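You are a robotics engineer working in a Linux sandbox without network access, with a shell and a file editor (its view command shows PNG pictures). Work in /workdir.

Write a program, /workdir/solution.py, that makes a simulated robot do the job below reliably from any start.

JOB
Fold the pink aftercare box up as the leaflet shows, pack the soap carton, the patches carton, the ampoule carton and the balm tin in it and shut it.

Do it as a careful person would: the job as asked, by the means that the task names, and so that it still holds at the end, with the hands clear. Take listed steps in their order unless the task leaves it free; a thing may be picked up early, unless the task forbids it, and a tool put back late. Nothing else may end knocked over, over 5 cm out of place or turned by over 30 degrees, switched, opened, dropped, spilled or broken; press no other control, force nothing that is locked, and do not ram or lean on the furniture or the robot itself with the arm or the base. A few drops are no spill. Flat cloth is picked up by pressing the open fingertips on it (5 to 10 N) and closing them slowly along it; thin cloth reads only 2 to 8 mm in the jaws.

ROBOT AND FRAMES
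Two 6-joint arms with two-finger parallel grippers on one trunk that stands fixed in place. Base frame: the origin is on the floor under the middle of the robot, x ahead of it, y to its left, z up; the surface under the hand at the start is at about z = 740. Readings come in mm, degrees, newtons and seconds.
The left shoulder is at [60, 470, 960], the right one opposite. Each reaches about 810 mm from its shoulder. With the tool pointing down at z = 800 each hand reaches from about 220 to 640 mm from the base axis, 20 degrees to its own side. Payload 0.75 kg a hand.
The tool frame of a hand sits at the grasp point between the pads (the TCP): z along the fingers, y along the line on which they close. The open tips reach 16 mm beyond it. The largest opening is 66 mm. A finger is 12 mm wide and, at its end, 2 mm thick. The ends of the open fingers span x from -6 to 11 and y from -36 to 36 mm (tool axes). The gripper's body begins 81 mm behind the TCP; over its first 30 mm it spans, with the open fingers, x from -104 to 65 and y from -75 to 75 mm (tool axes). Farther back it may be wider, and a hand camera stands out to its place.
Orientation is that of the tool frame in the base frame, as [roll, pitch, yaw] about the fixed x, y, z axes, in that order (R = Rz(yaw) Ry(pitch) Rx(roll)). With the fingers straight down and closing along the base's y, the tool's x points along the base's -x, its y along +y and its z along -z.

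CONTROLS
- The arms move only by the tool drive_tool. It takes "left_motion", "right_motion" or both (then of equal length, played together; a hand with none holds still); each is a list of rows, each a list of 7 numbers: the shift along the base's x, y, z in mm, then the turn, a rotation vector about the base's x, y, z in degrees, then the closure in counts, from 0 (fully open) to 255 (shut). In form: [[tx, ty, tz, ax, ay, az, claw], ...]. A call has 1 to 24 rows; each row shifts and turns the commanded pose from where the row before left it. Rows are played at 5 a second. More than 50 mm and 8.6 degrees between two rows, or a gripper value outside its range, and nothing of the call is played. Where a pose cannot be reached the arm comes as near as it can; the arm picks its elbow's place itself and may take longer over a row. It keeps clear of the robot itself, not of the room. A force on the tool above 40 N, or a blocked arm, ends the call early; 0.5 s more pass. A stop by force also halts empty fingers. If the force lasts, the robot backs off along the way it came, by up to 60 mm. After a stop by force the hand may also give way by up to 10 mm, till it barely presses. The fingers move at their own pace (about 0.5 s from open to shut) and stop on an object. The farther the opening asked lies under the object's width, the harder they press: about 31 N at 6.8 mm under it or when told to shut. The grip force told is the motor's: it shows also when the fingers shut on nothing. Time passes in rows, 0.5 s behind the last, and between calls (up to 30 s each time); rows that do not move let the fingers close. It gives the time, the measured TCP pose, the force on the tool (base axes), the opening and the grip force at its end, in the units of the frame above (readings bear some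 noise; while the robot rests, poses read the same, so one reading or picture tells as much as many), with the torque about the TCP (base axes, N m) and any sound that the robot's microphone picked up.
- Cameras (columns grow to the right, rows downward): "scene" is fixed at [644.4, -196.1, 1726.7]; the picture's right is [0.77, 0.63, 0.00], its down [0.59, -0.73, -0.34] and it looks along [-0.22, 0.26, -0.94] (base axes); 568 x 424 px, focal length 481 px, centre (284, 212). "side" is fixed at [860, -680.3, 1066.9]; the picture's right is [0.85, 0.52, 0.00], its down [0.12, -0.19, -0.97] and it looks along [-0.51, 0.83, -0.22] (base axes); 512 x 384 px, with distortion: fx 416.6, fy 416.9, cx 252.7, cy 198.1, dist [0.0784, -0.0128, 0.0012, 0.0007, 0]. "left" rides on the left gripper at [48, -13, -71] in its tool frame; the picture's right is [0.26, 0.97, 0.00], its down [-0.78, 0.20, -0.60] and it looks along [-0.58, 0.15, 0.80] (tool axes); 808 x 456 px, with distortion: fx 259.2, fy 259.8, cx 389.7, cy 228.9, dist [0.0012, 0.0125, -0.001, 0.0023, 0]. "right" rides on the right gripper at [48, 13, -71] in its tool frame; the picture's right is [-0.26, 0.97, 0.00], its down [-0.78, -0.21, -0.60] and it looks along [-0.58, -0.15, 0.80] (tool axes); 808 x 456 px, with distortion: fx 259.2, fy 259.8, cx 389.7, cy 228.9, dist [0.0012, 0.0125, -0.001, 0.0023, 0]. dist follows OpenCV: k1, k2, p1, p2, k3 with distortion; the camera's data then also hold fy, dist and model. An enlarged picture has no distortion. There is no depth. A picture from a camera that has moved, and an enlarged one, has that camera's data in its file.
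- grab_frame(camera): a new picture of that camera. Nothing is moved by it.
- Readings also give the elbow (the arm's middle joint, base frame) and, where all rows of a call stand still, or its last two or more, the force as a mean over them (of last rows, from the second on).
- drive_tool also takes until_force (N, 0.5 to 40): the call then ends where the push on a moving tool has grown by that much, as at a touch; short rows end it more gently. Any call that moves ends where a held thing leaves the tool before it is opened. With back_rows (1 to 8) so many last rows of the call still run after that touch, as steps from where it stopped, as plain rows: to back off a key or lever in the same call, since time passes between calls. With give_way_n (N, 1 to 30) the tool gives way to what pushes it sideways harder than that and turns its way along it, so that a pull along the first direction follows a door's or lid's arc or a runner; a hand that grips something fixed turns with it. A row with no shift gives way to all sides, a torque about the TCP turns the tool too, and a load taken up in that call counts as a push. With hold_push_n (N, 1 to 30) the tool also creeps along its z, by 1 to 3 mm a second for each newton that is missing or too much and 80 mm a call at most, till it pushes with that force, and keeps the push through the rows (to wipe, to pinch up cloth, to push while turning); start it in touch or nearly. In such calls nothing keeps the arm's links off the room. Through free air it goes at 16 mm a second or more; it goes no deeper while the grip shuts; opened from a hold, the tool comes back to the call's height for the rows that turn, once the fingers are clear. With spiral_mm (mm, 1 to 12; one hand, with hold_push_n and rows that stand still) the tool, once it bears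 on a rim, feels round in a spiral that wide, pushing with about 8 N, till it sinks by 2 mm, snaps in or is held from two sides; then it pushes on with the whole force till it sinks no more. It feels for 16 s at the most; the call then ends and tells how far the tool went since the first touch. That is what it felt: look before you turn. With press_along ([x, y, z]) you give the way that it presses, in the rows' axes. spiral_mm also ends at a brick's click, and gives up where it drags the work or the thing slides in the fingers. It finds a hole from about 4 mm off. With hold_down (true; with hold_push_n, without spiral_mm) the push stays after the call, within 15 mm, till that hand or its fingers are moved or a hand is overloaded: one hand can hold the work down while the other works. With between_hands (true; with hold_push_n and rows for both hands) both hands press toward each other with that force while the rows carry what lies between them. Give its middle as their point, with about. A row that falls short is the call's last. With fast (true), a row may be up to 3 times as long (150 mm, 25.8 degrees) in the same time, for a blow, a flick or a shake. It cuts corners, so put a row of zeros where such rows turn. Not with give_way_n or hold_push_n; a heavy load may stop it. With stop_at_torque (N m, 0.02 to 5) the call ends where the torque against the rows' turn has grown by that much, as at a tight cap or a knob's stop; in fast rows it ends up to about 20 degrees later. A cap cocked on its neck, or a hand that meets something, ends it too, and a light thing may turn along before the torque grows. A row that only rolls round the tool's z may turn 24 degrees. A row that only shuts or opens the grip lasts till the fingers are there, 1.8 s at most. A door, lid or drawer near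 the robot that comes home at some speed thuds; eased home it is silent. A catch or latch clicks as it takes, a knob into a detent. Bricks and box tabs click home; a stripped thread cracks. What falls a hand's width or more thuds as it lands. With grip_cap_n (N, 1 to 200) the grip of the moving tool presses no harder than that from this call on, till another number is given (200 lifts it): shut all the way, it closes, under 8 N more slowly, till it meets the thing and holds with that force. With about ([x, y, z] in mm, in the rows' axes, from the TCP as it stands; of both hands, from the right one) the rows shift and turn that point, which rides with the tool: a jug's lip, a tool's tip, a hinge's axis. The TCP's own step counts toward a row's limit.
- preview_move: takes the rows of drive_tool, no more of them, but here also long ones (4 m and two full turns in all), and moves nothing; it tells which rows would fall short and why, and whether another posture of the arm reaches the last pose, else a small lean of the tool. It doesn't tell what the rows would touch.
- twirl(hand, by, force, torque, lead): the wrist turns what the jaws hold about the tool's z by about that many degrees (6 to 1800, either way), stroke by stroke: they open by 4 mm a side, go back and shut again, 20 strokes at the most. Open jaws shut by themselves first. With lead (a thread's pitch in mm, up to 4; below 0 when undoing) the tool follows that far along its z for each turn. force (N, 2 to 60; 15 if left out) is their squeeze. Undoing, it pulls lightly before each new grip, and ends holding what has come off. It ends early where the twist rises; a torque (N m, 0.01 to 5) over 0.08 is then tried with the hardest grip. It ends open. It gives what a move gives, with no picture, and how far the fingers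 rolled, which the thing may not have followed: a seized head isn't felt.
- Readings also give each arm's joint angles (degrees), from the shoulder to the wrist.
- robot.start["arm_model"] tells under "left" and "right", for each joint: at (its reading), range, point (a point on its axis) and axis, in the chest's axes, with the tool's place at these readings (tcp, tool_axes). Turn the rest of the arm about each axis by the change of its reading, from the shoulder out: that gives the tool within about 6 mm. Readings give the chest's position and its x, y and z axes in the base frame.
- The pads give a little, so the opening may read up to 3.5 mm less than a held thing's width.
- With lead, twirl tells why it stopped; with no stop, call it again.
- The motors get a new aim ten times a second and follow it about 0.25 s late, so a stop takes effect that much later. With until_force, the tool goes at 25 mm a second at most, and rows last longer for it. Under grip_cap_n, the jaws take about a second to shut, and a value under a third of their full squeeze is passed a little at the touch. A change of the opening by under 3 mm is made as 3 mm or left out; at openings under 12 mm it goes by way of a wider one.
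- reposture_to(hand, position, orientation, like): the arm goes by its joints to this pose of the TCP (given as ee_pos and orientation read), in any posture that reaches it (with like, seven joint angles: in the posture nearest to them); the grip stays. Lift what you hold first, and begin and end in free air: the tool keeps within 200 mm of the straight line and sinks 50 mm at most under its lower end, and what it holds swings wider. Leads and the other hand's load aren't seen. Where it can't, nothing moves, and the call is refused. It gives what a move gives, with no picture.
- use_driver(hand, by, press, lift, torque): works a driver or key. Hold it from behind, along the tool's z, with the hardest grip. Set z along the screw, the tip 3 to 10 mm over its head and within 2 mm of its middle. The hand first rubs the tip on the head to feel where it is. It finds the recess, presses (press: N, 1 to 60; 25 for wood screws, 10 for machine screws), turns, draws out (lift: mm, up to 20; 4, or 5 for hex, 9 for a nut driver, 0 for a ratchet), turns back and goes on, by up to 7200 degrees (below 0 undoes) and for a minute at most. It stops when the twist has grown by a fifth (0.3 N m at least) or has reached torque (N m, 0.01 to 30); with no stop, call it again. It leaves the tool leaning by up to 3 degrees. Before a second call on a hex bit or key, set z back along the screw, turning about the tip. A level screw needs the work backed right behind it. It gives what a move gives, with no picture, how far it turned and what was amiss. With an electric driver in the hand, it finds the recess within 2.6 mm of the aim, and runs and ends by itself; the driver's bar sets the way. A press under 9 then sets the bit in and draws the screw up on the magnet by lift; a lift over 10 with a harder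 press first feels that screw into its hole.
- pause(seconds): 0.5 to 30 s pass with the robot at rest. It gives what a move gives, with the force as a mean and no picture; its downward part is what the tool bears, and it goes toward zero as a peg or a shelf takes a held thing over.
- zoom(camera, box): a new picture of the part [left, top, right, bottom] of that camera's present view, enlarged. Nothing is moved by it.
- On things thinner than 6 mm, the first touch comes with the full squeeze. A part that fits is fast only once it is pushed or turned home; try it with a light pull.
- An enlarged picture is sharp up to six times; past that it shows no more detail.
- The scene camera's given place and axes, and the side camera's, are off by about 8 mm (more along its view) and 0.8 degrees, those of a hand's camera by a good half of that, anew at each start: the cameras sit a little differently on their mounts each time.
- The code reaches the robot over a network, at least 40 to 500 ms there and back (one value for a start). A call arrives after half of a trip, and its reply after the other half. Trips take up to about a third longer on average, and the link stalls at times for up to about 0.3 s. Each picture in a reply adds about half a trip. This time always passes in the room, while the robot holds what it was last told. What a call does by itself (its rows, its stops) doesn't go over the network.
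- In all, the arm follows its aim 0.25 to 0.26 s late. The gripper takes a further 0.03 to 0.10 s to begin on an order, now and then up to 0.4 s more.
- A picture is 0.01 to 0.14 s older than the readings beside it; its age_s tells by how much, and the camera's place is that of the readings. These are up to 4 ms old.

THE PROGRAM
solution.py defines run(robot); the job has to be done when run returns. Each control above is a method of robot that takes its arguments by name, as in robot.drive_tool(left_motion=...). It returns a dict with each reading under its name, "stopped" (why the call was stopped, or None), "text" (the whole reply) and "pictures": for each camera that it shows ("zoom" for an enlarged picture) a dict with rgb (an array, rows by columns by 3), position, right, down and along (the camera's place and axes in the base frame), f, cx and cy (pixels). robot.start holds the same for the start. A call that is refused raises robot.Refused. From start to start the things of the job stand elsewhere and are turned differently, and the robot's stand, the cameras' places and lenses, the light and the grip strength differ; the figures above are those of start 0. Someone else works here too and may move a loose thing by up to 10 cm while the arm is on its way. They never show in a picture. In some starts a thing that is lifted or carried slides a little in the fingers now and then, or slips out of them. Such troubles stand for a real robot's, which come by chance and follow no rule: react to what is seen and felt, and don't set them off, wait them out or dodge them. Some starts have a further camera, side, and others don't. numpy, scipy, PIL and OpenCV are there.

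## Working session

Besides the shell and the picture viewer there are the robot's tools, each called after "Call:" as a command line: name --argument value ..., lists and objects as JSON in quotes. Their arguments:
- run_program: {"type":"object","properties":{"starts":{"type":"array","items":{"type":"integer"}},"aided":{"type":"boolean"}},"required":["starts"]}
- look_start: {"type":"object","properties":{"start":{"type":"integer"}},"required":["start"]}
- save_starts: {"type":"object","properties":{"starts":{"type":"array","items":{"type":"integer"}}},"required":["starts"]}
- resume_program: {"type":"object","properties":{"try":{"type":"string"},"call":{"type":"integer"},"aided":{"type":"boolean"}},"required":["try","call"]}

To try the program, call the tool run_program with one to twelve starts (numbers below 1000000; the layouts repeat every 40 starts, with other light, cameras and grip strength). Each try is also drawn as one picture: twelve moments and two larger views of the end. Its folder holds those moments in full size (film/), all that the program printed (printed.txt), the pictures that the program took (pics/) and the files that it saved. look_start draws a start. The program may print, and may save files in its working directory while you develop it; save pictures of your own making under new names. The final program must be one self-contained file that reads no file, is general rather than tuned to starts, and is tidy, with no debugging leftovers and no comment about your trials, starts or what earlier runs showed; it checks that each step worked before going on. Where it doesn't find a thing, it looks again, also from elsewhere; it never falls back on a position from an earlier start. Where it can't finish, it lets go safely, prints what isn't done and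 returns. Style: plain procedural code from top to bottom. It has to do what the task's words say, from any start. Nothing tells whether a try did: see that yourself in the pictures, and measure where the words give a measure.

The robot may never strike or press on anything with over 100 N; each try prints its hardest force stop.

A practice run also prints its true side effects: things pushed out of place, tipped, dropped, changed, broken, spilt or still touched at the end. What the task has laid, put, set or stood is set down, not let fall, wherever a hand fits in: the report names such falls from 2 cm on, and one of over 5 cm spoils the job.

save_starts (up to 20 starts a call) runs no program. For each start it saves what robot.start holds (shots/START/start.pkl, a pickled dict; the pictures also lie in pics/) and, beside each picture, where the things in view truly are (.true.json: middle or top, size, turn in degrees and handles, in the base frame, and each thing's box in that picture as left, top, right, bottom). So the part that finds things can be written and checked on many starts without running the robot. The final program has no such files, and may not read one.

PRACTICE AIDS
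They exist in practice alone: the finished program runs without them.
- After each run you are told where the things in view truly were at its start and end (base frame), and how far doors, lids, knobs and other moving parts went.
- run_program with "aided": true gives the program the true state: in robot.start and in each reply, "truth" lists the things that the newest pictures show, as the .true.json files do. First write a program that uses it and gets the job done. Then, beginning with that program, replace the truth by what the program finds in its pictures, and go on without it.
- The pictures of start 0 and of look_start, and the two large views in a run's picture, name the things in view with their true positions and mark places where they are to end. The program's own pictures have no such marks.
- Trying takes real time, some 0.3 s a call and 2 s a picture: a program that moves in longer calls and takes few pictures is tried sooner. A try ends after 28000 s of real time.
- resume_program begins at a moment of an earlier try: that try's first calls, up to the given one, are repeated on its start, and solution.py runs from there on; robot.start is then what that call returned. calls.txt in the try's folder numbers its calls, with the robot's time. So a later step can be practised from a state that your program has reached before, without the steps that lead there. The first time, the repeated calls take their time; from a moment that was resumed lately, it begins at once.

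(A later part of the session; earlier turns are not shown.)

```bash
cd /workdir && ls && wc prog/*.py && cat prog/a_geometry.py prog/c_motion.py
```

```text
exp
log.txt
pics
prog
runs
shots
solution.py
src
src_exp
start0
tools
  270  1374  9996 prog/a_geometry.py
  209  1570 11291 prog/b_vision.py
  268  1547 12379 prog/c_motion.py
  203  1327  9609 prog/d_looking.py
  228  1490 10900 prog/e_flat.py
  247  1433 10341 prog/f_front.py
  141   684  5249 prog/g_back.py
  153  1280  8832 prog/h_items.py
  186  1020  7786 prog/i_pack.py
   80   489  3822 prog/j_shut.py
   62   230  2204 prog/z_run.py
 2047 12444 92409 total
"""Folds the pink mailer box, packs the four items into it and shuts it.

Lengths are in mm, forces in N, and angles in degrees unless they are joint angles (radians).
The box frame has its origin under the middle of the box's floor, x to the right, y toward the
lid and z up. The hand cameras are fitted to a model of the hinged card; that gives the box frame
as the looking arm sees it, and the angle of every crease.
"""
import re
from collections import namedtuple
from functools import partial
from itertools import islice

import cv2
import numpy as np
from scipy.ndimage import map_coordinates
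from scipy.spatial.transform import Rotation

HANDS = ('left', 'right')
TABLE = 740.0
UP = np.array([0.0, 0.0, 1.0])

state = {}   # the robot, its newest readings and what is known of the box and the items
arms = {}    # for each hand: kinematics, calibration and where it was last sent


class Trouble(Exception):
    """A step did not work out."""


class Slip(Trouble):
    """A held item has slipped out of the fingers."""


# ---------------------------------------------------------------- geometry

def unit(v):
    v = np.asarray(v, float)
    return v / np.linalg.norm(v)


def sind(a):
    return np.sin(np.radians(a))


def cosd(a):
    return np.cos(np.radians(a))


def rotation(vector):
    """The matrix of a rotation vector (radians)."""
    angle = np.sqrt(vector @ vector)
    if angle < 1e-12:
        return np.eye(3)
    x, y, z = vector / angle
    K = np.array([[0, -z, y], [z, 0, -x], [-y, x, 0]])
    return np.eye(3) + np.sin(angle) * K + (1 - np.cos(angle)) * K @ K


def rotation_vector(R):
    return Rotation.from_matrix(R).as_rotvec()


def turned(axis, degrees):
    return rotation(np.radians(degrees) * np.asarray(axis, float))


def orthonormal(columns):
    U, _, Vt = np.linalg.svd(np.array(columns, float).T)
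    return U @ Vt


def tool_axes(z, x):
    """The tool's orientation with its fingers along z and its x axis as near to x as can be."""
    z = unit(z)
    x = unit(np.asarray(x, float) - z * np.dot(x, z))
    return np.array([x, np.cross(z, x), z]).T


def lean(toward_x, toward_y):
    """The direction of fingers that point down, and by these angles toward x and y."""
    return unit([np.tan(np.radians(toward_x)), np.tan(np.radians(toward_y)), -1])


def flat_frame(x, y, yaw):
    return turned(UP, yaw), np.array([x, y, TABLE])


def yaw_of(R):
    return np.degrees(np.arctan2(R[1, 0], R[0, 0]))


# ---------------------------------------------------------------- arm kinematics

JOINTS = [0, 1, 3, 4, 5, 6]   # the readings hold one more joint, which never moves


def arm_model(start, hand):
    model = start['arm_model'][hand]
    chest = np.array([0, 0, 960.0])
    return dict(at=np.radians(model['at'])[JOINTS], range=np.radians(model['range'])[JOINTS],
                point=np.array(model['point'])[JOINTS] + chest,
                axis=np.array([unit(model['axis'][j]) for j in JOINTS]),
                tcp=np.array(model['tcp']) + chest, R=orthonormal(model['tool_axes']))


def chain(model, q):
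    """The tool's place and orientation, the Jacobian and a point on each joint's axis."""
    R, t = np.eye(3), np.zeros(3)
    axes, points = np.empty((6, 3)), np.empty((6, 3))
    for j, (axis, point) in enumerate(zip(model['axis'], model['point'])):
        axes[j], points[j] = R @ axis, R @ point + t
        turn = rotation(axis * (q[j] - model['at'][j]))
        t = t + R @ (point - turn @ point)
        R = R @ turn
    p = R @ model['tcp'] + t
    return p, R @ model['R'], np.vstack([np.cross(axes, p - points).T, axes.T]), points


def solve_joints(model, p, R, q):
    """The joint angles near q that give this pose, and by how much they miss it."""
    q = np.array(q, float)
    weight = np.array([1, 1, 1, 200, 200, 200.0])
    for _ in range(60):
        p_now, R_now, J, _ = chain(model, q)
        error = np.r_[p - p_now, rotation_vector(R @ R_now.T)] * weight
        if np.abs(error).max() < 0.01:
            break
        J = J * weight[:, None]
        step = np.linalg.solve(J.T @ J + 4 * np.eye(6), J.T @ error)
        q = np.clip(q + step * min(1, 0.4 / np.abs(step).max()), *model['range'].T)
    return q, np.linalg.norm(error)


def gravity_torque(model, q):
    """What the arm's own weight puts on each joint, in N m."""
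    p, R, J, at = chain(model, q)
    masses = [(0.8, (at[1] + at[2]) / 2, 2), (0.45, (at[2] + at[3]) / 2, 3),
              (0.45, 0.7 * at[4] + 0.3 * at[3], 4), (0.15, at[5], 5),
              (0.75, p - 115 * R[:, 2] - 10 * R[:, 0], 6)]
    torque = np.zeros(6)
    for mass, centre, n in masses:
        arm = centre - at[:n]
        torque[:n] += 9.81e-3 * mass * (J[4, :n] * arm[:, 0] - J[3, :n] * arm[:, 1])
    return torque


# ---------------------------------------------------------------- the card

CARD = 2.5


def both_halves(half):
    return half + [(-x, y) for x, y in half[::-1]]


def mirrored(outline):
    return [(-x, y) for x, y in outline[::-1]]


def ear_outline(sx, sy):
    points = [(88.9, 63.3), (134.2, 63.3), (134.2, 102.5), (124.3, 122.1), (88.9, 122.1)]
    return [(sx * x, sy * y) for x, y in points][::sx * sy]


SIDE = [(86.5, -63.3), (136.2, -63.3), (136.2, 63.3), (86.5, 63.3)]
WING = [(82.2, 124.3), (90, 126), (98.7, 131.8), (107, 141), (116.3, 155.6), (123.8, 171.1),
        (123.8, 217.2), (82.2, 234.2)]

# name: (parent, a point on the crease, the direction away from the crease, outline when flat)
PANELS = {
    'floor': (None, None, None, both_halves([(86.5, -66.5), (86.5, 66.5)])),
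    'left side': ('floor', (-86.5, 0), (-1, 0), mirrored(SIDE)),
    'right side': ('floor', (86.5, 0), (1, 0), SIDE),
    'left front ear': ('left side', (0, -63.3), (0, -1), ear_outline(-1, -1)),
    'right front ear': ('right side', (0, -63.3), (0, -1), ear_outline(1, -1)),
    'left back ear': ('left side', (0, 63.3), (0, 1), ear_outline(-1, 1)),
    'right back ear': ('right side', (0, 63.3), (0, 1), ear_outline(1, 1)),
    'front wall': ('floor', (0, -66.5), (0, -1), both_halves([(87.3, -117.7), (87.3, -66.5)])),
    'wall top': ('front wall', (0, -117.7), (0, -1), both_halves([(83, -124.5), (83, -117.7)])),
    'inner wall': ('wall top', (0, -124.5), (0, -1), both_halves(
        [(29.5, -173), (32.3, -176), (62.3, -176), (65, -173), (80, -173), (83, -124.5)])),
    'back wall': ('floor', (0, 66.5), (0, 1), both_halves([(85.8, 66.5), (85.8, 117.5)])),
    'lid': ('back wall', (0, 117.5), (0, 1), both_halves([(82.2, 117.5), (82.2, 240.7)])),
    'left wing': ('lid', (-82.2, 0), (-1, 0), mirrored(WING)),
    'right wing': ('lid', (82.2, 0), (1, 0), WING),
    'flap': ('lid', (0, 240.7), (0, 1), both_halves([(76.3, 240.7), (64.7, 283.7)])),
}
NAMES = list(PANELS)
CREASE_AXIS = {name: np.cross([*panel[2], 0], UP) for name, panel in PANELS.items() if panel[0]}


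def ancestry(name):
    return [name] + ancestry(PANELS[name][0]) if name else []


# MOVES_WITH[i, j]: panel i moves when crease j is folded
MOVES_WITH = np.array([[other in ancestry(name) for other in NAMES] for name in NAMES])


def panel_frames(angles):
    """For each panel, the rotation and shift that take its flat points into the box frame."""
    R, t = np.empty((len(NAMES), 3, 3)), np.empty((len(NAMES), 3))
    R[0], t[0] = np.eye(3), UP * CARD / 2
    for i, name in enumerate(NAMES[1:], 1):
        parent, point = NAMES.index(PANELS[name][0]), np.array([*PANELS[name][1], 0])
        fold = turned(CREASE_AXIS[name], angles[name])
        R[i], t[i] = R[parent] @ fold, t[parent] + R[parent] @ (point - fold @ point)
    return R, t


def blank_map():
    """A map of the flat blank at 4 pixels a mm that holds each panel's number, else -1."""
    numbers = np.full((2000, 1200), -1, np.int16)
    for i, panel in enumerate(PANELS.values()):
        corners = np.round((np.array(panel[3]) + (150, 200)) * 4).astype(np.int32)
        cv2.fillPoly(numbers, [corners], i)
    return numbers


BLANK_MAP = blank_map()


def panel_at(xy):
    column = np.clip((xy[..., 0] + 150) * 4 + 0.5, 0, 1199).astype(int)
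    row = np.clip((xy[..., 1] + 200) * 4 + 0.5, 0, 1999).astype(int)
    return BLANK_MAP[row, column]


def outline_samples():
    """Points along all outlines: their panel, flat place, outward normal, and whether it is a cut."""
    panel, place, normal = [], [], []
    for i, (_, _, _, outline) in enumerate(PANELS.values()):
        for a, b in zip(np.array(outline, float), np.roll(outline, -1, axis=0)):
            length = np.linalg.norm(b - a)
            if length < 7.5:
                continue
            along = (b - a) / length
            for s in np.linspace(2.5, length - 2.5, int(length / 4) + 1):
                panel.append(i)
                place.append([*(a + s * along), 0])
                normal.append([along[1], -along[0], 0])
    place, normal = np.array(place), np.array(normal)
    return np.array(panel), place, normal, panel_at(place + normal) < 0


def face_samples():
    """Points all over the faces: their panel and flat place."""
    place = np.array([(x, y, 0) for x in np.arange(-132, 133, 12.0) for y in np.arange(-170, 283, 12.0)])
    panel = panel_at(place)
    return panel[panel >= 0], place[panel >= 0]


EDGE_PANEL, EDGE_PLACE, EDGE_NORMAL, EDGE_CUT = outline_samples()
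FACE_PANEL, FACE_PLACE = face_samples()


def placed(frames, panel, points):
    return np.einsum('nij,nj->ni', frames[0][panel], points) + frames[1][panel]


def first_hit(frames, eye, rays, panels=range(len(NAMES))):
    """The number of the panel that each ray from the eye meets first, else -1."""
    hit, depth = np.full(len(rays), -1), np.full(len(rays), np.inf)
    for i in panels:
        origin, way = (eye - frames[1][i]) @ frames[0][i], rays @ frames[0][i]
        s = (np.sign(origin[2]) * CARD / 2 - origin[2]) / (way[:, 2] + 1e-9)
        nearer = (s > 0) & (s < depth) & (panel_at(origin[:2] + s[:, None] * way[:, :2]) == i)
        hit[nearer], depth[nearer] = i, s[nearer]
    return hit



# ---------------------------------------------------------------- moving

# p and R: the tool in the base frame; width: the gap between the tips; load: the force and torque
# that it is to exert; squeeze: how far under that width the jaws are told to shut
Pose = namedtuple('Pose', 'p R width load squeeze')

BASE = (np.eye(3), np.zeros(3))
OPEN = 66.0
SHUT = 66.0   # as a squeeze: all the way
TIP = np.array([4.0, 0.0, 16.0])   # the middle of the shut tips, in the tool's axes
SHOULDER = {'left': np.array([60, 470, 960.0]), 'right': np.array([60, -470, 960.0])}

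# The joints are soft, so each command leads its aim by what the joint will fall short.
SAG = np.radians([0, 0.15, 0.1, 0.6, 0.55, 0])            # per N m of the arm's own weight
YIELD = np.radians([0.72, 0.22, 0.27, 1.5, 0.62, 5])      # per N m of load
FRICTION = np.radians([0.24, 0.8, 0.6, 0.2, 0.2, 0.42])   # against the way it moves

# The looks refine one estimate: each joint's lasting offset from its reading (degrees), a nudge
# on top of it that holds only near the present posture, and the box's x, y and yaw.
OFFSETS = {'left': slice(0, 6), 'right': slice(6, 12)}
NUDGES = {'left': slice(12, 18), 'right': slice(18, 24)}
PLACE = slice(24, 27)
OFFSET_SPREAD = (1, 0.5, 0.5, 2, 1.5, 2)
NUDGE_SPREAD = (0.15, 0.2, 0.3, 0.25, 0.3, 0.3)


def note(reply):
    """Keeps the newest readings, counts the clicks that were heard, and notices when a held item is gone."""
    state['readings'] = reply
    state['clicks'] += sum(line.count('click') for line in reply['text'].splitlines() if line.startswith('heard'))
    if reply['stopped']:
        # after a stop both hands are held about where they are, and later rows count from there
        for hand, arm in arms.items():
            q = read_joints(hand)
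            arm.update(sent=chain(arm['model'], q - SAG * gravity_torque(arm['model'], q))[:2], adrift=True)
    name = arms['right']['holds']
    if name and reading('right', 'gripper_width') < 8:
        arms['right']['holds'] = None
        for hand in HANDS:
            take_stock(hand)
        state['items'][name] = state['items'][name][0], np.array([*read_pose('right')[0][:2], TABLE])
        raise Slip(f'the {name} has slipped out of the fingers')


def reading(hand, name):
    return state['readings'][f'{hand}_{name}']


def read_pose(hand):
    R = Rotation.from_euler('xyz', reading(hand, 'orientation'), degrees=True).as_matrix()
    return np.array(reading(hand, 'ee_pos')), R


def read_joints(hand):
    q = np.radians(reading(hand, 'joint angles'))[JOINTS]
    return solve_joints(arms[hand]['model'], *read_pose(hand), q)[0]


def joint_error(hand):
    """By how much the joints truly stand off their readings."""
    return np.radians(state['estimate'][OFFSETS[hand]] + state['estimate'][NUDGES[hand]])


def true_joints(hand):
    return read_joints(hand) + joint_error(hand)


def forget(part, spread):
    """Makes this part of the estimate as uncertain as the spread says."""
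    covariance = state['covariance']
    covariance[part], covariance[:, part] = 0, 0
    covariance[part, part] = np.diag(np.square(spread))


def tip_offset(width, finger):
    """A fingertip in the tool's axes: finger is 1 or -1, along the tool's y, or 0 for the middle."""
    return TIP + (0, finger * width / 2, 0)


def pose(tip, z, x, width=0.0, finger=0, push=(0, 0, 0), squeeze=0.0, frame=None):
    """The pose that puts a fingertip at this place, fingers along z, and pushes there with that force.

    Places and directions are in the box frame, unless another is given.
    """
    R_frame, t_frame = frame or state['box']
    R, force = R_frame @ tool_axes(z, x), R_frame @ push
    offset = R @ tip_offset(width, finger)
    return Pose(t_frame + R_frame @ tip - offset, R, width, np.r_[force, np.cross(offset, force)] / 1000, squeeze)


def reaching_pose(hand, tip, width=0.0, push=(0, 0, 0), least=0):
    """The pose that puts the tips at this point of the base frame, leaning as far as the reach demands."""
    outward = (tip - SHOULDER[hand]) * (1, 1, 0)
    tilt = max(least, np.degrees(np.arcsin(np.clip((np.linalg.norm(outward) - 560) / 221, 0, 0.7))))
    z = sind(tilt) * unit(outward) - cosd(tilt) * UP
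    return pose(tip + UP * 5 * sind(tilt), z, -outward, width, push=push, frame=BASE)


def tip_now(hand, finger=0):
    """Where a fingertip is, in the box frame."""
    p, R = chain(arms[hand]['model'], true_joints(hand))[:2]
    tip = p + R @ tip_offset(reading(hand, 'gripper_width'), finger)
    return (tip - state['box'][1]) @ state['box'][0]


def commands_for(hand, path, speed, rows=None):
    """The poses and claw counts to command, five a second, so that the hand follows this path."""
    arm, commands = arms[hand], []
    for end in path:
        start = arm['aim']
        turn = rotation_vector(end.R @ start.R.T)
        seconds = max(np.linalg.norm(end.p - start.p) / speed, np.degrees(np.linalg.norm(turn)) / 35,
                      abs(end.width - start.width) / min(120, 0.7 * speed),
                      100 * np.linalg.norm(end.load[:3] - start.load[:3]))
        count = rows or max(1, int(np.ceil(5 * seconds - 0.001)))
        for share in np.arange(1, count + 1) / count:
            q, miss = solve_joints(arm['model'], start.p + share * (end.p - start.p),
                                   rotation(share * turn) @ start.R, arm['q'])
            if miss > 1:
                raise Trouble(f'the {hand} hand cannot reach a pose')
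            load = start.load + share * (end.load - start.load)
            loaded = q - joint_error(hand) + YIELD * (chain(arm['model'], q)[2].T @ load)
            arm['way'] = np.clip(arm['way'] + np.degrees(loaded - arm['loaded']) / 0.15, -1, 1)
            arm['q'], arm['loaded'] = q, loaded
            arm['command'] = loaded - SAG * gravity_torque(arm['model'], q) + FRICTION * arm['way']
            asked = 0 if arm['holds'] else start.width + share * (end.width - start.width) - end.squeeze
            commands.append((*chain(arm['model'], arm['command'])[:2], round(255 * np.clip(1 - asked / OPEN, 0, 1))))
        arm['aim'] = end
    return commands


def take_stock(hand):
    """Lets the next move begin where the hand has got to."""
    arm = arms[hand]
    arm['q'] = arm['loaded'] = true_joints(hand)
    arm['aim'] = Pose(*chain(arm['model'], arm['q'])[:2], reading(hand, 'gripper_width'), np.zeros(6), 0)


def play(commands, **options):
    """Sends the commanded poses to the robot as rows of steps."""
    first, count = 0, max(len(poses) for poses in commands.values())
    while first < count:
        motions = {}
        for hand, poses in commands.items():
            p, R = arms[hand]['sent']
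            rows = motions[f'{hand}_motion'] = []
            for i in range(first, min(count, first + 24)):
                p_next, R_next, claw = poses[min(i, len(poses) - 1)]
                step = np.r_[p_next - p, np.degrees(rotation_vector(R_next @ R.T))]
                step /= max(1, np.linalg.norm(step[:3]) / 49, np.linalg.norm(step[3:]) / 8.5)
                rows.append([*step.tolist(), int(claw)])
                p, R = p + step[:3], rotation(np.radians(step[3:])) @ R
            arms[hand].update(sent=(p, R), last=(p_next, R_next, claw))
        note(state['robot'].drive_tool(**motions, **options))
        stopped = state['readings']['stopped']
        if not stopped:
            first += 24
            continue
        if 'left the tool' not in stopped:
            raise Trouble(stopped)
        first += max(0, int(re.search(r'row (\d+)', stopped).group(1)) - 1)
        for hand in set(HANDS) - set(commands):
            play({hand: [arms[hand]['last']]})
        if arms['right']['holds']:
            wait(1)


def go(speed=120, cap=None, **paths):
    """Moves one hand or both through poses, at that many mm a second, with the grip capped."""
    options = {'grip_cap_n': cap} if cap else {}
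    play({hand: commands_for(hand, path if isinstance(path, list) else [path], speed)
          for hand, path in paths.items()}, **options)


def off_aim(hand):
    return chain(arms[hand]['model'], true_joints(hand))[0] - arms[hand]['aim'].p


def bear_down(hand, path, speed, most=14):
    """Follows the path pose by pose, pushes the harder the more the hand has stayed behind, and waits for it."""
    extra = np.zeros(3)
    for target in path:
        for _ in range(12):
            go(speed, **{hand: [target._replace(load=target.load + np.r_[extra / 1000, 0, 0, 0])] * 3})
            off = off_aim(hand)
            extra = np.clip(extra - off * (0.15, 0.15, 0.4), (-4, -4, -most), (4, 4, 0))
            if off[2] < 3.5:
                break
        else:
            raise Trouble(f'the {hand} hand meets resistance')


def wait(seconds):
    note(state['robot'].pause(seconds=seconds))


def set_command(hand, p, R):
    """Gives the arm an absolute pose, from which later rows count. For free air only."""
    angles = Rotation.from_matrix(R).as_euler('xyz', degrees=True)
    note(state['robot'].reposture_to(hand=hand, position=p.tolist(), orientation=angles.tolist(),
                                     like=reading(hand, 'joint angles')))
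    arms[hand].update(sent=(p, R), adrift=False)


def resync(hand):
    """After a stop the robot counts its rows from a pose that is known only roughly."""
    if arms[hand]['adrift']:
        set_command(hand, *arms[hand]['sent'])


def posture(hand, target):
    """The joint angles for this pose with the forearm and the wrist rolled least, and their miss."""
    side = 1 if hand == 'left' else -1
    tries = [solve_joints(arms[hand]['model'], target.p, target.R, [0.7 * side, 0.5, 1.6, forearm, 1.0, wrist])
             for forearm in (0, -1.2, 1.2) for wrist in (-2, 0, 2)]
    return min(tries, key=lambda found: 100 * found[1] + np.abs(found[0]) @ (0, 0, 0, 1, 0, 0.3) + 5 * (found[0][4] < 0))


def within_reach(hand, target):
    """Whether the arm gets there easily, with the hand clear of the robot's stand."""
    q, miss = posture(hand, target)
    return miss < 1 and q[1] < 1.13 and q[2] > 0.45 and 0.25 < q[4] < 2.1 and target.p[0] > 205


def travel(hand, target):
    """Goes through free air in an arch, and by the joints, which keeps clear of the wrist's singularity."""
    resync(hand)
    arm = arms[hand]
    start, (end, miss) = arm['q'], posture(hand, target)
    if miss > 1:
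        raise Trouble(f'the {hand} hand cannot reach a pose')
    shares = np.linspace(0, 1, int(np.abs(end - start).max() / 0.1) + 3)[1:]
    arch = np.array([0, -min(0.09, 0.3 * np.abs(end - start)[:3].max()), 0, 0, 0, 0])
    state['estimate'][NUDGES[hand]] = 0
    forget(NUDGES[hand], NUDGE_SPREAD)
    path = [chain(arm['model'], start + share * (end - start) + np.sin(np.pi * share) * arch) for share in shares]
    go(200, **{hand: [Pose(p, R, target.width, np.zeros(6), target.squeeze) for p, R, _, _ in path]})


def rise(hand, height):
    """Lifts the tips straight up to this height over the table, if they are lower."""
    aim = arms[hand]['aim']
    lowest = min((aim.p + aim.R @ tip_offset(aim.width, finger))[2] for finger in (1, -1))
    if lowest < TABLE + height:
        go(**{hand: aim._replace(p=aim.p + UP * (TABLE + height - lowest), load=np.zeros(6))})
    resync(hand)


def park(hand):
    side = 1 if hand == 'left' else -1
    travel(hand, Pose(np.array([330, 280 * side, 1000.0]), tool_axes(-UP, (-1, 0, 0)), OPEN, np.zeros(6), 0))


def start_up(robot):
    state.update(robot=robot, readings=robot.start, clicks=0, estimate=np.zeros(27), covariance=np.zeros((27, 27)),
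                 angles=dict.fromkeys(NAMES[1:], 0.0), guesses=(), items={}, vacated=[])
    arms.update({hand: dict(model=arm_model(robot.start, hand), way=np.zeros(6), holds=None) for hand in HANDS})
    for hand, arm in arms.items():
        side = 1 if hand == 'left' else -1
        forget(OFFSETS[hand], OFFSET_SPREAD)
        p, R = np.array([330, 280 * side, 1000.0]), tool_axes(-UP, (-1, 0, 0))
        set_command(hand, p, R)
        arm['q'] = arm['loaded'] = read_joints(hand)
        arm.update(aim=Pose(p, R, OPEN, np.zeros(6), 0), last=(p, R, 0))
        arm['mount'] = (orthonormal([(0.256 * side, 0.9667, 0), (-0.7757, 0.2053 * side, -0.5968),
                                     (-0.5769, 0.1527 * side, 0.8024)]), np.array([48, -12.4 * side, -71.0]))
```

```bash
cd /workdir && cat prog/e_flat.py prog/z_run.py
```

```text
# ---------------------------------------------------------------- sliding the blank

def in_base(frame, point):
    return frame[1] + frame[0] @ point


def drag_forces(spots, goal, press):
    """The sideways force at each spot that overcomes the friction under the two pressed panels."""
    now = state['box']
    corners = np.array([(x, y, 0) for x in (-85, 85) for y in (-66, 66, 118, 240)], float)
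    way = np.array([in_base(goal, corner) - in_base(now, corner) for corner in corners]) @ now[0]
    friction = 0.1 * press * way / (np.linalg.norm(way, axis=1)[:, None] + 1)
    lever = (spots['left'] - spots['right']) * (1, 1, 0)
    torque = np.cross(corners - (spots['left'] + spots['right']) / 2, friction).sum(0)[2]
    couple = torque * np.cross(UP, lever) / (lever @ lever)
    return {'left': friction.sum(0) / 2 + couple, 'right': friction.sum(0) / 2 - couple}


def slide_blank(goal, press=11):
    """Both hands press on flat panels and drag the blank toward this frame."""
    now = state['box']
    near = [np.array(spot) for spot in ((40, -95, CARD), (40, -30, CARD), (55, 25, CARD))]
    if state['angles']['right front ear'] > 20:
        near = [np.array(spot) for spot in ((20, -10, CARD), (35, 30, CARD))]
    clear = [spot for spot in near if in_base(now, spot)[0] > 285 and in_base(goal, spot)[0] > 285]
    spots = {'left': np.array((-30, 200, CARD)), 'right': (clear or near[::-1])[0]}
    forces = drag_forces(spots, goal, press)

    def at(hand, frame, up=0, push=(0, 0, 0)):
        return reaching_pose(hand, in_base(frame, spots[hand]) + UP * up, push=frame[0] @ push)

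    for hand in HANDS:
        rise(hand, 90)
    approach('left', lambda: at('left', state['box'], 130)._replace(width=OPEN))
    if box_shift(now) > 20:
        return
    now = state['box']
    travel('right', at('right', now, 90))
    go(**{hand: [at(hand, now, 80), at(hand, now, 12)] for hand in HANDS})
    go(25, **{hand: [at(hand, now), at(hand, now, push=-press * UP)] for hand in HANDS})
    start, end = (np.r_[frame[1][:2], yaw_of(frame[0])] for frame in (now, goal))
    frames = [flat_frame(*place) for place in np.linspace(start, end, int(box_shift(goal) / 6) + 3)]
    play({hand: [command for frame in frames[:1] * 2 + frames + frames[-1:] * 2
                 for command in commands_for(hand, [at(hand, frame, push=forces[hand] - press * UP)], 200, rows=1)]
          for hand in HANDS})
    state['box'] = goal
    go(**{hand: [at(hand, goal, push=-4 * UP), at(hand, goal), at(hand, goal, 90)] for hand in HANDS})


def arrange(x, y, yaw, leeway=12):
    """Slides the blank till it lies about here."""
    goal = flat_frame(x, y, yaw)
    if box_shift(goal) < leeway:
        return
    for _ in range(6):
        slide_blank(goal)
        approach('left', lambda: reaching_pose('left', in_base(state['box'], (-30, 200, 130)), OPEN))
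        if box_shift(goal) < min(leeway, 10):
            return park('right')
    raise Trouble('the blank does not slide into place')


# ---------------------------------------------------------------- folding a panel that lies flat

# How the left hand takes each panel: the point on its crease, the panel's length, which way the
# tool's x runs along the crease, the hand's lean along the crease, and how hard it presses.
PINCHES = {'left side': ((-86.5, 35), 49.7, -1, 0, 21), 'right side': ((86.5, 0), 49.7, 1, 8, 26),
           'inner wall': ((0, -124.5), 48.5, -1, 0, 20), 'flap': ((0, 240.7), 43.2, 1, 0, 21),
           'right wing': ((82.2, 194), 41.8, 1, 8, 26), 'left wing': ((-82.2, 194), 41.8, 1, 0, 21)}


def pinch_axes(name):
    """The way out from the crease, the hand's axes when upright, and which finger is the inner one."""
    _, _, x_sign, along_lean, _ = PINCHES[name]
    outward = np.array([*PANELS[name][2], 0.0])
    R = tool_axes(-UP, x_sign * np.cross(UP, outward))
    return outward, R @ turned((0, 1, 0), along_lean), -int(np.sign(R[:, 1] @ outward))


def pinch_pose(name, inset, tilt, width, press=0, up=0, squeeze=0):
    """The inner fingertip stands this far inside the crease; the tilt about it raises the outer one."""
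    outward, R, inner = pinch_axes(name)
    R = turned(CREASE_AXIS[name], tilt) @ R
    tip = np.array([*PINCHES[name][0], CARD + up]) - inset * outward
    return pose(tip, R[:, 2], R[:, 0], width, inner, -press * UP, squeeze)


def pinch_width(angle, tilt, inset, length):
    """The opening at which the outer finger just touches the panel."""
    edge = np.array([length * cosd(angle) + 1.2 * sind(angle) + inset, length * sind(angle) - 1.2 * cosd(angle) - 1.3])
    height = edge @ (-sind(tilt), cosd(tilt))
    width = edge @ (cosd(tilt), sind(tilt)) - 0.105 * height
    if height > 0:
        width = max(width, (inset * sind(angle) + 1.2 + 1.3 * cosd(angle)) / sind(angle - tilt))
    return width


def level_tilt(name, inset, width):
    """Feels the tilt at which the inner tip stands on the card and the outer one on the table."""
    inner = pinch_axes(name)[2]
    go(left=[pinch_pose(name, inset - out, 3, width, up=up) for up, out in ((70, 9), (40, 9), (8, 0))])
    go(20, left=[pinch_pose(name, inset, 3, width, press) for press in (0, 12)])
    on_card = tip_now('left', inner)[2]
    lag = tip_now('left', -inner)[2] - on_card - width * sind(3)
    go(20, left=[pinch_pose(name, inset, -2.3, width, 12), pinch_pose(name, inset, -7, width, 12, up=5.3)])
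    on_table = tip_now('left', -inner)[2]
    lag += on_table - tip_now('left', inner)[2] + width * sind(7)
    return np.degrees((on_table - on_card - lag / 2) / width) - 0.5


def end_pinch(name, inset, tilt):
    aim = arms['left']['aim']
    go(40, left=[aim._replace(load=aim.load / 2), pinch_pose(name, inset, tilt, OPEN, 8),
                 pinch_pose(name, inset, tilt, OPEN, up=8), pinch_pose(name, inset, 5, OPEN, up=8)])
    go(left=pinch_pose(name, inset, 3, OPEN, up=80))
    resync('left')


def shut_on_edge(name, inset):
    """Holds the blank down with one tip, and shuts the other on the flat panel's cut edge. Returns the opening."""
    _, length, _, _, press = PINCHES[name]
    width = min(65, length + inset + 7)
    tilt = level_tilt(name, inset, width) + 0.4
    go(20, left=pinch_pose(name, inset, tilt, width, press))
    go(100, cap=11, left=[pinch_pose(name, inset, tilt + more, length + inset, press, squeeze=SHUT)
                         for more in (0, 0, *np.linspace(0, 3.5, 7))])
    return reading('left', 'gripper_width')


def catch_edge(name, inset):
    """Lifts a flat panel by its cut edge, so far that its crease breaks."""
    span = PINCHES[name][1] + inset
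    beyond = shut_on_edge(name, inset) - span
    # the tip has to stand on the narrow wall top, or else the wrong one of its two creases breaks
    if name == 'inner wall' and beyond > 3.5:
        end_pinch(name, inset, 5)
        inset -= beyond - 1
        shut_on_edge(name, inset)
    go(100, left=pinch_pose(name, inset, 48, span - 3, 16, squeeze=SHUT))
    if reading('left', 'gripper_width') > span - 20:
        wait(4)
    caught = reading('left', 'gripper_width') > span - 20
    end_pinch(name, inset, 48)
    state['angles'].update(creases_for(name, 26.0 if caught else 4.0))
    return caught


def stroke_plan(angle, goal, inset, length):
    """Panel angle, hand tilt and opening along a stroke that keeps the outer finger under the panel."""
    height = length * sind(angle - 2) - inset * sind(2)
    top = min(44, np.degrees(np.arcsin(min(1, 0.65 * length / inset))))
    touch = inset * sind(top)
    plan = []
    for now in np.linspace(angle, goal, int(max(0, goal - angle) / 9) + 2):
        least = max(min(height, 22), height - 0.6 * (now - angle))
        tilt = max([2] + [tilt for tilt in np.arange(2, top, 0.5)
                          if length * sind(now - tilt) - inset * sind(tilt) >= least or now - tilt > 90])
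        if now > 90 + top:
            tilt = min(tilt, 1 + np.degrees(np.arctan2(touch * sind(now) - 1.2 * cosd(now) - 1.3,
                                                       inset + touch * cosd(now) + 1.2 * sind(now))))
        plan.append((now, tilt, pinch_width(now, tilt, inset, length)))
    return plan


def bend_panel(name, inset, goal):
    """Holds the blank down with one tip, and bends the raised panel on by tilting and shutting the hand."""
    _, length, _, _, press = PINCHES[name]
    angle, felt = fold_of(name), inset
    go(80, left=[pinch_pose(name, inset, 4, OPEN, up=up) for up in (70, 8)])
    go(25, left=[pinch_pose(name, inset, 4, OPEN), pinch_pose(name, inset, 2, OPEN, press)])
    width = min(65, pinch_width(angle, 2, inset, length))
    if angle < 50:
        go(35, cap=8, left=[pinch_pose(name, inset, 2, width, press, squeeze=8)] * 4)
        extra = reading('left', 'gripper_width') - width
        felt += extra if extra > -5.5 and angle < 40 else 0
    plan = stroke_plan(angle + 8 * (angle >= 40), goal, felt, length)
    while len(plan) > 1:
        part = [step for step in plan[1:] if step[2] > plan[0][2] - 9] or plan[1:2]
        squeeze = 5 if part[0][0] - part[0][1] < 52 else 1
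        go(60, cap=8 if part[0][0] < 105 else 11,
           left=[pinch_pose(name, inset, tilt, width, press, squeeze=squeeze) for _, tilt, width in part])
        plan = plan[len(part):]
        reached, tilt, width = plan[0]
        if reading('left', 'gripper_width') > width + 4:
            go(60, left=pinch_pose(name, inset, tilt, reading('left', 'gripper_width'), press, squeeze=squeeze))
            break
    wait(5)
    end_pinch(name, inset, tilt)
    state['angles'].update(creases_for(name, max(angle, 0.6 * (reached - 3))))


def look_at_panel(name, span=40):
    """Takes the left hand over a panel, to where it shows against the table, and tells whether the box was in place."""
    before = state['box']
    approach('left', lambda: pinch_pose(name, 75, 3, OPEN, up=90), around(name, span))
    return box_shift(before) < 12


def fold_flat(name, rest, place, inset=7):
    """Folds a panel up from the table till it stays at about this angle; place() puts the box right."""
    length = PINCHES[name][1]
    goal, leeway = rest / 0.6 + 3, 4
    for _ in range(12):
        place()
        in_place = look_at_panel(name)
        angle = fold_of(name)
        if angle > rest - leeway:
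            return
        if not in_place:
            continue
        if angle < 12:
            catch_edge(name, inset)
        else:
            deep = min(0.72 * length if goal < 145 else length + 4, 58 - length * cosd(angle))
            reach = 75 + 99.4 * deep / length
            bend_panel(name, deep, min(goal, reach))
            leeway += 2.5 * (reach >= goal)
    raise Trouble(f'the {name} does not stay up')


def fold_left_side():
    fold_flat('left side', 85, lambda: arrange(372, 165, -32, 16))


def fold_right_side():
    fold_flat('right side', 85, lambda: arrange(365, 158, -32, 22))


# ---------------------------------------------------------------- the job

TRIES = 4
STEPS = [('find the blank', calibrate),
         ('fold the left side up', fold_left_side),
         ('fold the right side up', fold_right_side),
         ('fold the front ears in', fold_front_ears),
         ('crease the inner wall', crease_front),
         ('roll the front wall in', fold_front),
         ('fold the back ears in', fold_back_ears),
         ('crease the wings', fold_wings),
         ('crease the flap', fold_flap),
         ('fold the back wall up', raise_back),
         ('find the items', find_items),
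         *[(f'pack the {name}', partial(pack, name)) for name in ITEMS],
         ('shut the lid', shut_lid)]


def let_go():
    """Eases off both hands, puts a held item back where it was taken, and lifts the hands clear of the box."""
    for hand in HANDS:
        take_stock(hand)
    go(40, **{hand: [arms[hand]['aim']] * 3 for hand in HANDS})
    name = arms['right']['holds']
    if name:
        rise('right', 90)
        travel('right', grip_pose(name, state['items'][name], 80))
        set_down(state['items'][name])
    for hand in ('right', 'left'):
        here = arms[hand]['aim']
        here = here._replace(width=min(OPEN, here.width + 20))
        go(40, **{hand: [here] * 5 + [here._replace(p=here.p - 55 * here.R[:, 2])]})
        rise(hand, 130)


def attempt(name, step):
    """Does one step; after trouble it lets go, finds the box anew and tries again."""
    for tries in range(TRIES):
        try:
            if tries and state['calibrated']:
                park('right')
                find_box('left', state['guesses'])
                park('left')
            step()
            return True
        except (Trouble, state['robot'].Refused) as trouble:
            print(f'Could not {name}: {trouble}')
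            try:
                let_go()
            except (Trouble, state['robot'].Refused):
                pass
    return False


def run(robot):
    start_up(robot)
    for number, (name, step) in enumerate(STEPS):
        if not attempt(name, step):
            print('Not done:', '; '.join(name for name, _ in STEPS[number:]))
            return
```

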